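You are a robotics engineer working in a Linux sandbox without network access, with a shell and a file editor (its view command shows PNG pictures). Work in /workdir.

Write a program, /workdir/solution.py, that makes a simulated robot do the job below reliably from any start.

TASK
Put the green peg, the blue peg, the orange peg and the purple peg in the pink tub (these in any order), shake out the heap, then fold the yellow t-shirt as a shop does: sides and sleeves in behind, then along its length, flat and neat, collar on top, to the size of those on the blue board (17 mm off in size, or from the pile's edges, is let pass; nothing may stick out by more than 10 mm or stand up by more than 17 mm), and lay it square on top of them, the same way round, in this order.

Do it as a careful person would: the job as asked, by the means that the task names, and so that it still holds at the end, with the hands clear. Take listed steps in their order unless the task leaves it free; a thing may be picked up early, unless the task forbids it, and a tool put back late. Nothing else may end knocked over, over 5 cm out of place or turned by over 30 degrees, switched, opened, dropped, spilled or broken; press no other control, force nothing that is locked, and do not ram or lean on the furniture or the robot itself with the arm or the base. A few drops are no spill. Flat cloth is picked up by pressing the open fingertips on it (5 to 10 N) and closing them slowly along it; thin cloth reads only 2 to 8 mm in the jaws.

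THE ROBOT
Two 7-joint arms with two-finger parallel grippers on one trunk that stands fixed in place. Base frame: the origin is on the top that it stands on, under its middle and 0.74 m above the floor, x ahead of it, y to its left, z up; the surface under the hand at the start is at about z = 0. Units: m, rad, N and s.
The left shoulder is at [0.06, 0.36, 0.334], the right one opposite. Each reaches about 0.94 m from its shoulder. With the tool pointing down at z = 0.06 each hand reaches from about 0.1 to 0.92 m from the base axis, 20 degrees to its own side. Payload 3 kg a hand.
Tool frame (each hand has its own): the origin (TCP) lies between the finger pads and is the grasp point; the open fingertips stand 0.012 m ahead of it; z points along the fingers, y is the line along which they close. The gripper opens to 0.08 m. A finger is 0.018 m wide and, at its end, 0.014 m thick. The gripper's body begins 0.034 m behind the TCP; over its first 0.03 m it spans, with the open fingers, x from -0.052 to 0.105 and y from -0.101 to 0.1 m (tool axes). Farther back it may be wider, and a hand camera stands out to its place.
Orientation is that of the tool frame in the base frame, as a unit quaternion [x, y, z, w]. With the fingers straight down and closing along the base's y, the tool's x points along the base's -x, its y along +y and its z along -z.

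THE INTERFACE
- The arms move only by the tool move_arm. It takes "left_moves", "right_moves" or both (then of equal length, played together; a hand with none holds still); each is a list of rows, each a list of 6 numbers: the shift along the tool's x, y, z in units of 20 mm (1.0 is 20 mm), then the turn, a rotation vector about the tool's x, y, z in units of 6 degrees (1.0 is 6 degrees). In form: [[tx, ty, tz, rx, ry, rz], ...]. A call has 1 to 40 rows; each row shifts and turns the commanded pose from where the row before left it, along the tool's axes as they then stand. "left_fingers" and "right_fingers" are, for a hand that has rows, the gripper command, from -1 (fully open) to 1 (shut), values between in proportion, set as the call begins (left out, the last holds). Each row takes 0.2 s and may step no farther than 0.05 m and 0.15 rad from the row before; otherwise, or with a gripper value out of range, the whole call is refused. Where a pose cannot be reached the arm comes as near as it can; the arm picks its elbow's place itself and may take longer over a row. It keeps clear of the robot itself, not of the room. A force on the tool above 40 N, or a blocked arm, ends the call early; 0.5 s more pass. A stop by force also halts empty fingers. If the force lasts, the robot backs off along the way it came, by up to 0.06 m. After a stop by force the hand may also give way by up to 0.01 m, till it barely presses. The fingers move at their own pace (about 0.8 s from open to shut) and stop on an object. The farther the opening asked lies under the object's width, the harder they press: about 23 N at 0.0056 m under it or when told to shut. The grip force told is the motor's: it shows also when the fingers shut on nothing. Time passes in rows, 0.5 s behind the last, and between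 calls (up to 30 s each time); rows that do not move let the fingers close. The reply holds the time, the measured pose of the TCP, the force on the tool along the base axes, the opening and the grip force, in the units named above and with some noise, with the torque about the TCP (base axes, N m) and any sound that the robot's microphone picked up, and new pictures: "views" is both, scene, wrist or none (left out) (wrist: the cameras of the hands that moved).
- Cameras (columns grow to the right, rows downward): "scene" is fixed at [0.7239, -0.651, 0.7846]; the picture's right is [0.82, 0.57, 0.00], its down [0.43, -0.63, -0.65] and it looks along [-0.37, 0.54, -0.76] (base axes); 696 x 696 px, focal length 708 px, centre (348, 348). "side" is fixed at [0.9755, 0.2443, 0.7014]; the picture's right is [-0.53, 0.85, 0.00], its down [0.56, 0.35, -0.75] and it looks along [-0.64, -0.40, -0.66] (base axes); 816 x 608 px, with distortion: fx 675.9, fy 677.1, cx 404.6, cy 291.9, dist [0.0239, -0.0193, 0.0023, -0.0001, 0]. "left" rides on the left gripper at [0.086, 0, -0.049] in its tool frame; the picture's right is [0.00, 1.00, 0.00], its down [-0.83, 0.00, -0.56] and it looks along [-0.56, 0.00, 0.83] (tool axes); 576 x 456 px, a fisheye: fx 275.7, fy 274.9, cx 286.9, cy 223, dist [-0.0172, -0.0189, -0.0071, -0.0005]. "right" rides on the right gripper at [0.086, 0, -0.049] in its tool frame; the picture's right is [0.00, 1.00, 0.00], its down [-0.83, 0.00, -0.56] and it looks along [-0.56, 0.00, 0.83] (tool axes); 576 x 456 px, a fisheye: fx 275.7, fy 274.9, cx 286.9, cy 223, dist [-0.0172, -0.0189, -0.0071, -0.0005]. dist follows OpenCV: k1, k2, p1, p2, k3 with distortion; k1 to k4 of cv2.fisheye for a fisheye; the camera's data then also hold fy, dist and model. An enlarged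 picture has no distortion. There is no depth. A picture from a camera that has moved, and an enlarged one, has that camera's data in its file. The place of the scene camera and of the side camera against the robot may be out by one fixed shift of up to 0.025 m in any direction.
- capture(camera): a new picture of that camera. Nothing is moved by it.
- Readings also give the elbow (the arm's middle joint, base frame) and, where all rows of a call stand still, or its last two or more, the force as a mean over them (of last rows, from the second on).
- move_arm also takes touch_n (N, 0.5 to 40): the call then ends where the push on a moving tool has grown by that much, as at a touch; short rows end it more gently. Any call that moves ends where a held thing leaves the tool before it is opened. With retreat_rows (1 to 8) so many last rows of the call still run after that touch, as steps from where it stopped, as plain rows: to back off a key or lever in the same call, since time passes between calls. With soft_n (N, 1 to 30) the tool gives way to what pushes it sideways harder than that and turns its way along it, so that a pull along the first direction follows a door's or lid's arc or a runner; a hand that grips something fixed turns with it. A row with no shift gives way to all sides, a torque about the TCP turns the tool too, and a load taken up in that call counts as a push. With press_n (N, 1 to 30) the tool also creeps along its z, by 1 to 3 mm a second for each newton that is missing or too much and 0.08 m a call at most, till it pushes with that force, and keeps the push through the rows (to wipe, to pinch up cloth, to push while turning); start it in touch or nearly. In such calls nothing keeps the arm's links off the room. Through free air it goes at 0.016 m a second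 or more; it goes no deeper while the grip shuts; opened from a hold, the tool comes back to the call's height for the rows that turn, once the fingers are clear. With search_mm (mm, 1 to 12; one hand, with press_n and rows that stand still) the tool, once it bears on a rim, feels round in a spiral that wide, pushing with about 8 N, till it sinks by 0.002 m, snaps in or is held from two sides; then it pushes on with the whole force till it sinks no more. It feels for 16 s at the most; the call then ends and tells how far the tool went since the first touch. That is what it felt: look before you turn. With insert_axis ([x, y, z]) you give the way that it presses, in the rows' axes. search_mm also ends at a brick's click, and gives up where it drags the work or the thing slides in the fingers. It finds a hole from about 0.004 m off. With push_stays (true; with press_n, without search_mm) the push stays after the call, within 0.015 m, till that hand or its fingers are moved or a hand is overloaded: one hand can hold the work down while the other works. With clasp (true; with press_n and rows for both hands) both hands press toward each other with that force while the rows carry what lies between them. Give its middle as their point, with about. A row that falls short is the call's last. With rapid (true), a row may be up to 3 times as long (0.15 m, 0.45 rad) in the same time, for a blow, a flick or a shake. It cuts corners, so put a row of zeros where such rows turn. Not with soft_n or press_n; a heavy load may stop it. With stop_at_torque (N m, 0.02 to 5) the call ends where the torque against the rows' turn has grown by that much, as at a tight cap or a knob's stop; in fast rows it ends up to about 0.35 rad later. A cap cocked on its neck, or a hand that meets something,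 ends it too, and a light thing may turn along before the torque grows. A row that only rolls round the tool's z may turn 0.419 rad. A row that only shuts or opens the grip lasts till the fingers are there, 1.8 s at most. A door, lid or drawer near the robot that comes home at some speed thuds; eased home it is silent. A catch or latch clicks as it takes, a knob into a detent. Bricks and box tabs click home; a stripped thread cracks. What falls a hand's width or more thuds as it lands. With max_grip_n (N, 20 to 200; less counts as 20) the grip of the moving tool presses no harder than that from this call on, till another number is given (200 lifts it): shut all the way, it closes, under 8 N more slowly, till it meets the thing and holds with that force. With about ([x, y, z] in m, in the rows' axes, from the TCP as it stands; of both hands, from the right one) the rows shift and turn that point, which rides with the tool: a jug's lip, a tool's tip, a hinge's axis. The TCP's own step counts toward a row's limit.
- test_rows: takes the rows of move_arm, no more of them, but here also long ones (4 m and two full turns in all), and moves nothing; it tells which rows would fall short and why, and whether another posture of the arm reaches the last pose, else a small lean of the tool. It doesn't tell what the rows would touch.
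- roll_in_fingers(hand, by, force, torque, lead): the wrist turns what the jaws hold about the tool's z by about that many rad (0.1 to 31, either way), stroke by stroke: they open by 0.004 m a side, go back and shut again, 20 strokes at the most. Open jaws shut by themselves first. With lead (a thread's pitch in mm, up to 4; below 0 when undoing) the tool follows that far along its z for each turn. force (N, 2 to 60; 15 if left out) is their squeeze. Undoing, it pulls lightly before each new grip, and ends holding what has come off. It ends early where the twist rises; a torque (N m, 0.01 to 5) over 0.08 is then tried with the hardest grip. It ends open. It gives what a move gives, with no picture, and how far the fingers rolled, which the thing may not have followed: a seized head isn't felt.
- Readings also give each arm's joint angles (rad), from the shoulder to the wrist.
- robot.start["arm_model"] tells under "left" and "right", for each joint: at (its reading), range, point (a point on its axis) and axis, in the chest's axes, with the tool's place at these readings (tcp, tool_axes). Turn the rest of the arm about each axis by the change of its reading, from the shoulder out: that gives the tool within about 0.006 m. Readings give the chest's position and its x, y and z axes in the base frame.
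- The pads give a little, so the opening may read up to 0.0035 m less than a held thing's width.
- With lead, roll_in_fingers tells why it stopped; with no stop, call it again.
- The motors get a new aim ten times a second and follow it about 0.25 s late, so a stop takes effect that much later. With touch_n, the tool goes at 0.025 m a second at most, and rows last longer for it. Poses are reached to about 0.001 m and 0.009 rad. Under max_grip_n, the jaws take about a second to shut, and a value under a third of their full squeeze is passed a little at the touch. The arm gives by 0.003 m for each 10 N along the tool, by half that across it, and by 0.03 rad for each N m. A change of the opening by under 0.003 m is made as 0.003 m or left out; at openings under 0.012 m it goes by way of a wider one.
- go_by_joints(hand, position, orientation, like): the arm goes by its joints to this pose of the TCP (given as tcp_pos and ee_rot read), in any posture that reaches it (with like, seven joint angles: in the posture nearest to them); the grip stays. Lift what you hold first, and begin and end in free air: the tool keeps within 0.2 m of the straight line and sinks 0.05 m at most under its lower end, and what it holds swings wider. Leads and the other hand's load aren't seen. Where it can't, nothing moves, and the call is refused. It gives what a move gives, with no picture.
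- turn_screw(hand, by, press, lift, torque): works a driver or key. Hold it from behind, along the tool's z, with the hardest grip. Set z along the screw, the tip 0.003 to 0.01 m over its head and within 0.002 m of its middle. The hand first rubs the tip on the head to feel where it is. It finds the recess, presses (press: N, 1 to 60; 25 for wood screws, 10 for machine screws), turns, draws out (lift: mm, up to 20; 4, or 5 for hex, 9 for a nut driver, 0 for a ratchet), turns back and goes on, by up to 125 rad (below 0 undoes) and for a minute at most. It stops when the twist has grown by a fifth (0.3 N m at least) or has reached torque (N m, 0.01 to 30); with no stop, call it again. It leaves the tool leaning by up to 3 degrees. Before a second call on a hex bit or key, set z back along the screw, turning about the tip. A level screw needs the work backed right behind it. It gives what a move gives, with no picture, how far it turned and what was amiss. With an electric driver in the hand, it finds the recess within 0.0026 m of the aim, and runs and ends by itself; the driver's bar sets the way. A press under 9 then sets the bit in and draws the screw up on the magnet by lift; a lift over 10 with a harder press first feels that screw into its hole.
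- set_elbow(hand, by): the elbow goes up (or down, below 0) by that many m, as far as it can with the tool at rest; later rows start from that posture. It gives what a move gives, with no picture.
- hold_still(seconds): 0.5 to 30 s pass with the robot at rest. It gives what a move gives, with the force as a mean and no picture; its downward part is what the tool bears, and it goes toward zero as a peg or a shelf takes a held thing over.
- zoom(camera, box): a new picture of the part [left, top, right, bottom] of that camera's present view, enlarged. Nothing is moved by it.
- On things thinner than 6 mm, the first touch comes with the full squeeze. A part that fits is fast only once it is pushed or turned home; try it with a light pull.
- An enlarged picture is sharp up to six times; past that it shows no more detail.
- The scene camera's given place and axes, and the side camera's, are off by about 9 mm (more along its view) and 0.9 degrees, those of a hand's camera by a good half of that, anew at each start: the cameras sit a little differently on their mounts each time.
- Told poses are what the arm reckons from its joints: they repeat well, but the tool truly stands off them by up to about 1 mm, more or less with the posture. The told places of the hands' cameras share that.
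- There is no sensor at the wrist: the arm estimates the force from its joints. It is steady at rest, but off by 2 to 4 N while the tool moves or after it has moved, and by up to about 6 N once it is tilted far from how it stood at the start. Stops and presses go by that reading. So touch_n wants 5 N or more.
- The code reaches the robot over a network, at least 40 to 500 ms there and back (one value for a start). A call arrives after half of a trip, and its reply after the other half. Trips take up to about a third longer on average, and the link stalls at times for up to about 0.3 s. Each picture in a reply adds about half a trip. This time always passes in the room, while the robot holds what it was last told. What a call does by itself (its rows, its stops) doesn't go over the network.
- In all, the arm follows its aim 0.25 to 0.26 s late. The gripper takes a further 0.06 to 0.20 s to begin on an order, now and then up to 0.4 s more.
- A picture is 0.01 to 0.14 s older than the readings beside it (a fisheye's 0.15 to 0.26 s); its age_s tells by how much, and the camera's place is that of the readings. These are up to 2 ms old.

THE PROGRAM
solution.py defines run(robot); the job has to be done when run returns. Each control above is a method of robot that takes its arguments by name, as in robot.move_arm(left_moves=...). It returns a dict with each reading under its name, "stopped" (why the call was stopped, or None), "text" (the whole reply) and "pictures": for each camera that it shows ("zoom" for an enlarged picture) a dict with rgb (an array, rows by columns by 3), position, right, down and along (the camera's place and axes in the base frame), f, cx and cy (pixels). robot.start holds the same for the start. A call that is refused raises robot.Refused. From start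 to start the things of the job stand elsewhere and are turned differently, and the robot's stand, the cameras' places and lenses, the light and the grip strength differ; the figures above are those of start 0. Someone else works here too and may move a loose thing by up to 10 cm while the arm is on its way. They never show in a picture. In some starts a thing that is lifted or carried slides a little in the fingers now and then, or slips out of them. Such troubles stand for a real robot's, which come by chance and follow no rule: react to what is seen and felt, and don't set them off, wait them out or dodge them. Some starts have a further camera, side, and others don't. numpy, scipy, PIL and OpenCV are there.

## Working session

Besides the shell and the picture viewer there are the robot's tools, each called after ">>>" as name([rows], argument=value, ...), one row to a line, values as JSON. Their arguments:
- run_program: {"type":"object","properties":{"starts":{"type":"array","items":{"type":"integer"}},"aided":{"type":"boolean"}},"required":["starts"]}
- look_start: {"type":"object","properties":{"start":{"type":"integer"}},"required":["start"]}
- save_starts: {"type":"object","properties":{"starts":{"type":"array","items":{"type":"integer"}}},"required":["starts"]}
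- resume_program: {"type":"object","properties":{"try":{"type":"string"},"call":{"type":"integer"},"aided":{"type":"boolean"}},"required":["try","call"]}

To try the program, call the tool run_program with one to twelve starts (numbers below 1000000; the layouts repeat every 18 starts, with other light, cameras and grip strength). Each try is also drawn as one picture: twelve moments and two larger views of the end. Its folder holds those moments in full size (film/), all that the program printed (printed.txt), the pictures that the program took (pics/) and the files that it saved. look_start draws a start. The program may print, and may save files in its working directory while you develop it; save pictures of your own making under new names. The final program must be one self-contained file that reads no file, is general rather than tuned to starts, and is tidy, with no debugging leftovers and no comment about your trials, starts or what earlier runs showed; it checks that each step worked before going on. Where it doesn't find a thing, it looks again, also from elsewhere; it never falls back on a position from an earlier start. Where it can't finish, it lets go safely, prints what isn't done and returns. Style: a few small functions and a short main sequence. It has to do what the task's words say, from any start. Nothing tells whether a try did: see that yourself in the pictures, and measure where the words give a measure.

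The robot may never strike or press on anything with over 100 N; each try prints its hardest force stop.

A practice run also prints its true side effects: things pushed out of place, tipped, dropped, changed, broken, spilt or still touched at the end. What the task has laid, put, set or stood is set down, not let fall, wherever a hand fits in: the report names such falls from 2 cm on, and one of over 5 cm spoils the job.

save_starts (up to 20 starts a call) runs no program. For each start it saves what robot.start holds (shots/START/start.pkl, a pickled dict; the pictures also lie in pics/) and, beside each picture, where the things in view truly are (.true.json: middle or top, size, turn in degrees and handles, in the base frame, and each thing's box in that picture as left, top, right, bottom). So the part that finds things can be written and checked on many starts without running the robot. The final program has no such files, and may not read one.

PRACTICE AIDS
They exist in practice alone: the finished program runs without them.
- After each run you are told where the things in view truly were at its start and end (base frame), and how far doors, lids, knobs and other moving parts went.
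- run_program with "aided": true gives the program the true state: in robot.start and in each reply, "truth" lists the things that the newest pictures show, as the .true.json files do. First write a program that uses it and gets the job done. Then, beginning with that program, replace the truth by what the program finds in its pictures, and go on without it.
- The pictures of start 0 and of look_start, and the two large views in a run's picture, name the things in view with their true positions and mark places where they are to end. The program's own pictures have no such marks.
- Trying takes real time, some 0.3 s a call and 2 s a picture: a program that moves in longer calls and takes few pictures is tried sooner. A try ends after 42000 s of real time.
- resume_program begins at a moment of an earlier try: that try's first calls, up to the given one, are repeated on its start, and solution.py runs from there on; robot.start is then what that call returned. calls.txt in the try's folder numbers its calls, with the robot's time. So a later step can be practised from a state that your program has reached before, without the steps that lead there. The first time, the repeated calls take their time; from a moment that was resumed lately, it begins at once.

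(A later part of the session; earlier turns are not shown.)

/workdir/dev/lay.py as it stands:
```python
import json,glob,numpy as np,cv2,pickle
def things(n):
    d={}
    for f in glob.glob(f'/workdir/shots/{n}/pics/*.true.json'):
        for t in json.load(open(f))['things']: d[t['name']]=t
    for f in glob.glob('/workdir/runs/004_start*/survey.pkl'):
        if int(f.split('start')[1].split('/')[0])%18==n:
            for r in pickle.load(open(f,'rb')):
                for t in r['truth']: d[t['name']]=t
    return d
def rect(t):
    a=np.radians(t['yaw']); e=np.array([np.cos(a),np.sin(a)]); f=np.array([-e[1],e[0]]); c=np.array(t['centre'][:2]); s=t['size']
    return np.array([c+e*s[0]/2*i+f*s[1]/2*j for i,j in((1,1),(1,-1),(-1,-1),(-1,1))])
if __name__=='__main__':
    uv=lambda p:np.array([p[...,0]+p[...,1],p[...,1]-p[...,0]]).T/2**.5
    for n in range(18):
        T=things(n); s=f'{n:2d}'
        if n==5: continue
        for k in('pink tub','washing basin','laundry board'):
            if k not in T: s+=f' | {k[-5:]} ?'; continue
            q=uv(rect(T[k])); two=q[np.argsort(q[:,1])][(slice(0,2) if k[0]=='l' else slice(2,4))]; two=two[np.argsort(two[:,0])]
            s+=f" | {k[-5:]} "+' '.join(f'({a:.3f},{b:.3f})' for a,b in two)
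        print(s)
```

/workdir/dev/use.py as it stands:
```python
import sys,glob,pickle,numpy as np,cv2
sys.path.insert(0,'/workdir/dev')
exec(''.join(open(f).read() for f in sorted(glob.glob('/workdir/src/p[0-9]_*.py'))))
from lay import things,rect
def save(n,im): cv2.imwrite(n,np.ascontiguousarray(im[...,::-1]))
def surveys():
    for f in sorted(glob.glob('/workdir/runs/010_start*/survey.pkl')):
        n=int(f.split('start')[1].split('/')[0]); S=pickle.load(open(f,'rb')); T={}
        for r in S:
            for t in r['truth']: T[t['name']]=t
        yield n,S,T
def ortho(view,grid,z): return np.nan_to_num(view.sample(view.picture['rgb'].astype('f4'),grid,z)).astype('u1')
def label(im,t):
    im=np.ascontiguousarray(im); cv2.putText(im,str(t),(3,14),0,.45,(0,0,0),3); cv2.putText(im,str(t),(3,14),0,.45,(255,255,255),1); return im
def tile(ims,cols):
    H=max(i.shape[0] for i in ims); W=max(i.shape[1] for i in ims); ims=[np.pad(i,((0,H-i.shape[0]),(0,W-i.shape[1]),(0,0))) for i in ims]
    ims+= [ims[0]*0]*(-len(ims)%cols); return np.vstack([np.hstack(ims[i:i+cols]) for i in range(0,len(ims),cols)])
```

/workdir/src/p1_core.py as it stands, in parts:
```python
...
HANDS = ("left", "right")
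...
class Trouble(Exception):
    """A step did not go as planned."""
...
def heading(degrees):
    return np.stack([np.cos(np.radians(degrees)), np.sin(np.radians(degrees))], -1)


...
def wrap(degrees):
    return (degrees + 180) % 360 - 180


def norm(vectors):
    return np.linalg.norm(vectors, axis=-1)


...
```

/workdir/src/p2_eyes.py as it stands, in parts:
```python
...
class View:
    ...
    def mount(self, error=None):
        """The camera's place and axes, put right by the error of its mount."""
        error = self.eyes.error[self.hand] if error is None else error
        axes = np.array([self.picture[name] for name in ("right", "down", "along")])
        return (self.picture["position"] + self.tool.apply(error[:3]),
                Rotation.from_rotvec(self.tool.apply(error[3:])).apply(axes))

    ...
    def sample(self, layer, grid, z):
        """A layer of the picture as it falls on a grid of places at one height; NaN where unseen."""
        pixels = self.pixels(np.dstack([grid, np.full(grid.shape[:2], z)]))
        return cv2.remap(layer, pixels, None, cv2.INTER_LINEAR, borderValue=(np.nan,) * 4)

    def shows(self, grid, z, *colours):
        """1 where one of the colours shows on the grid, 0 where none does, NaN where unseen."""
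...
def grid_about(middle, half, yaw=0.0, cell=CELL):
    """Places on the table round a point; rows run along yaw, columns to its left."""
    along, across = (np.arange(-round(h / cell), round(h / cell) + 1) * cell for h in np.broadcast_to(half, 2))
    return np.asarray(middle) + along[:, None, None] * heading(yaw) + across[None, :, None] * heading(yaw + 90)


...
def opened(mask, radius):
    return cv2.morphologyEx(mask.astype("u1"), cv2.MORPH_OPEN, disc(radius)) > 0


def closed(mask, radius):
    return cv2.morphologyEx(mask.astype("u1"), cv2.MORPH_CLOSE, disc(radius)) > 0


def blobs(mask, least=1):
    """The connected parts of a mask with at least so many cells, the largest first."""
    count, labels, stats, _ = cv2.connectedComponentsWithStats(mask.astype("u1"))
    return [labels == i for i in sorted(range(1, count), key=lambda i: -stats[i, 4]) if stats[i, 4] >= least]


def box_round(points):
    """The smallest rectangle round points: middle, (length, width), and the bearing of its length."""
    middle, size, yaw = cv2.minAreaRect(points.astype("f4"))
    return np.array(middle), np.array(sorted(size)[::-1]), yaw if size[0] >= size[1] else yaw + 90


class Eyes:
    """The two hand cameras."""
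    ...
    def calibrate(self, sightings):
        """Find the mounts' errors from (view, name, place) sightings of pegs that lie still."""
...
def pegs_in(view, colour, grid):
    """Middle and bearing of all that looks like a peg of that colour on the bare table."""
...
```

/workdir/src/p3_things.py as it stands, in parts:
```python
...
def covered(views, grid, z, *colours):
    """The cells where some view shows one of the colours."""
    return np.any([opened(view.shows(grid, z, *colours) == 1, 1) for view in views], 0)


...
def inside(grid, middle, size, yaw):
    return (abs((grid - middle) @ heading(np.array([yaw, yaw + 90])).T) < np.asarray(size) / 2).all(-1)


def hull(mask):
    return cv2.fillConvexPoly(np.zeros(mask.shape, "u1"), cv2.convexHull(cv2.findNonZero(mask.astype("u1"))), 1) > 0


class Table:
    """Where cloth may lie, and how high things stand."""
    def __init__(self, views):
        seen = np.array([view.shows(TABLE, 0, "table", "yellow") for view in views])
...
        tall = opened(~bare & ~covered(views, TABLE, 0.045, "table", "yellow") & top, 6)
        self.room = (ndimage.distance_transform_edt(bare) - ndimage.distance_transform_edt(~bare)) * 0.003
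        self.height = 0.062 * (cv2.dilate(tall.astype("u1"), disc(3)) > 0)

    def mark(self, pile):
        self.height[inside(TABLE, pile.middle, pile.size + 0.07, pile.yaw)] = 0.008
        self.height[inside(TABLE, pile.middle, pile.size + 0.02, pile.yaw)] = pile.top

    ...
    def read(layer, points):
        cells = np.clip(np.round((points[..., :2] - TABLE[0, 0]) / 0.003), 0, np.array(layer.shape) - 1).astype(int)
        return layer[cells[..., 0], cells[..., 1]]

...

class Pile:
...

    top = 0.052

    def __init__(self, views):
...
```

View /workdir/dev/v/a.jpg

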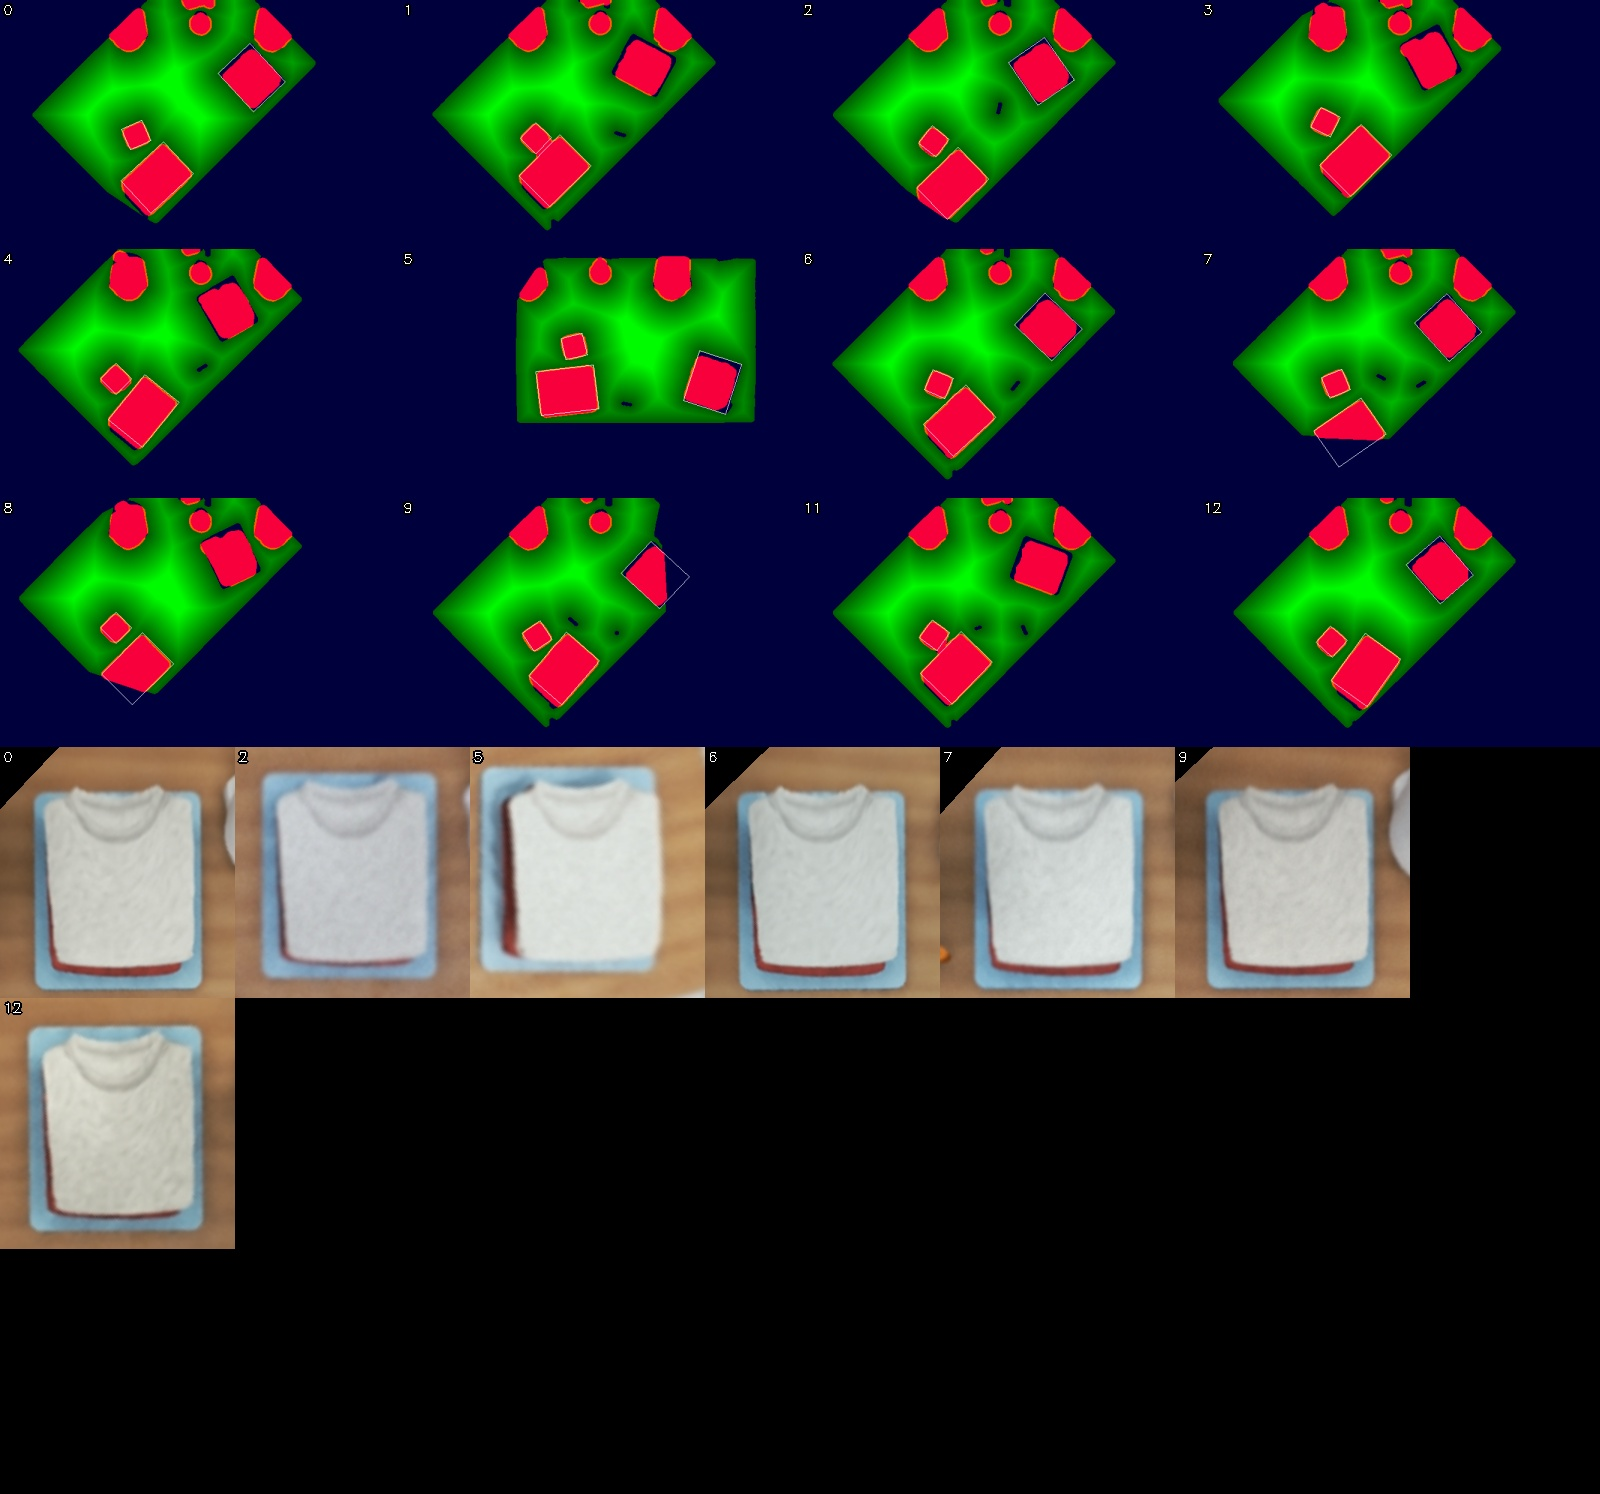

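```bash
cd /workdir; python3 - <<'E'
s=open('src/p3_things.py').read()
s=s.replace('''        top = hull(blobs(opened((seen == 1).sum(0) > 0.4 * (seen >= 0).sum(0), 5))[0])
        bare = closed(covered(views, TABLE, 0, "table", "yellow") & top, 3)
''','''        top = inside(TABLE, *box_round(TABLE[blobs(opened((seen == 1).sum(0) > 0.4 * (seen >= 0).sum(0), 4))[0]]))
        bare = closed(covered(views, TABLE, 0, "table", "yellow") & top, 5)
''')
s=s[:s.index('def find_board')]+'''class Pile:
    """The folded shirts: middle, size (length, width), top, and the bearing from collar to fold."""

    top = 0.052

    def __init__(self, views):
        boards = [box_round(TABLE[blob]) for blob in blobs(closed(covered(views, TABLE, 0.008, "board"), 5), 500)]
        boards = [board for board in boards if 0.22 < board[1][0] < 0.32 and 0.18 < board[1][1] < 0.27]
        if not boards:
            raise Trouble("the blue board isn't in sight")
        middle, size, yaw = boards[0]
        grid = grid_about(middle, size / 2 + 0.01, yaw)
        views = [view for view in views if not np.isnan(view.shows(grid, 0.04, "table")).any()]
        if not views:
            raise Trouble("the pile isn't in full view")
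        view = min(views, key=lambda view: norm(view.mount()[0][:2] - middle) - 0.2 * ("dist" not in view.picture))
        shirts = blobs(opened(view.shows(grid, 0.04, "table", "board") == 0, 5))[0]
        spread = grid[shirts] @ heading(np.array([yaw, yaw + 90])).T
        low, high = np.percentile(spread, [0.3, 99.7], 0)
        self.middle, self.size = (low + high) / 2 @ heading(np.array([yaw, yaw + 90])), high - low
        face = view.sample(view.grey, grid_about(self.middle, self.size / 2 * [0.8, 0.6], yaw), 0.048)
        seams = np.nan_to_num(cv2.GaussianBlur(face, (0, 0), 1) - cv2.GaussianBlur(face, (0, 0), 4)) ** 2
        first, last = seams[:len(seams) // 3].mean(), seams[-len(seams) // 3:].mean()
        self.ratio = first / last
        self.yaw = wrap(yaw if first > last else yaw + 180)
'''
open('src/p3_things.py','w').write(s)
E
cat > dev/t_tab.py <<'E'
from use import *
import time
ims=[];P=[]
for n,S,T in surveys():
    eyes=Eyes(); V=[eyes.view(r,h) for r in S for h in HANDS]; G={c:grid_about(T[c+' peg']['centre'][:2],0.08) for c in('green','blue','orange','purple')}
    eyes.calibrate([(v,c,p[0]) for v in V for c in G for p in pegs_in(v,c,G[c])])
    tb=Table(V); p=Pile(V); W=T.get('folded white t-shirt') or things(n%18).get('folded white t-shirt')
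    s=f'{n%18} {p.middle.round(3)} {p.size.round(3)} {p.yaw:.1f} ratio {p.ratio:.2f}'
    if W: s+=f" err {(1000*(p.middle-W['centre'][:2])@heading(np.array([p.yaw,p.yaw+90])).T).round()} {wrap(p.yaw-W['yaw']+90):.1f}"
    print(s); tb.mark(p)
    im=np.dstack([tb.height*4000,(tb.room>0)*(90+np.clip(tb.room,0,0.2)*800),(tb.room<=0)*60]).astype('u1')
    ims.append(label(cv2.resize(im,None,fx=.45,fy=.45,interpolation=cv2.INTER_AREA),n%18))
save('v/a.jpg',tile(ims,4))
E
cd dev; python3 t_tab.py
```

```text
0 [0.267 0.262] [0.22  0.184] 43.3 ratio 22.21 err [ 6. -0.] -1.7
1 [0.201 0.228] [0.22  0.208] 61.6 ratio 10.24 err [ 6. 10.] -1.4
2 [0.235 0.208] [0.226 0.184] 35.0 ratio 11.37 err [ 5. -1.] -1.0
3 [0.173 0.155] [0.23 0.18] 27.6 ratio 17.32 err [ 4. -2.] -1.4
4 [0.185 0.137] [0.224 0.178] 29.7 ratio 9.32 err [10. -4.] -1.3
5 [0.552 0.559] [0.23  0.198] -18.4 ratio 0.06 err [10. -3.] -1.4
6 [0.268 0.246] [0.222 0.186] 46.5 ratio 20.05 err [ 6. -0.] -1.5
7 [0.272 0.243] [0.222 0.184] 41.8 ratio 17.96 err [ 6. -2.] -1.2
8 [0.174 0.153] [0.238 0.184] 25.5 ratio 12.95 err [ 4. -1.] -1.5
9 [0.259 0.284] [0.222 0.196] 47.1 ratio 18.67 err [6. 5.] -1.9
11 [0.215 0.208] [0.221 0.194] 70.1 ratio 10.79 err [6. 1.] -0.9
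12 [0.238 0.203] [0.22  0.182] 41.3 ratio 12.37 err [ 8. -1.] -1.7
```

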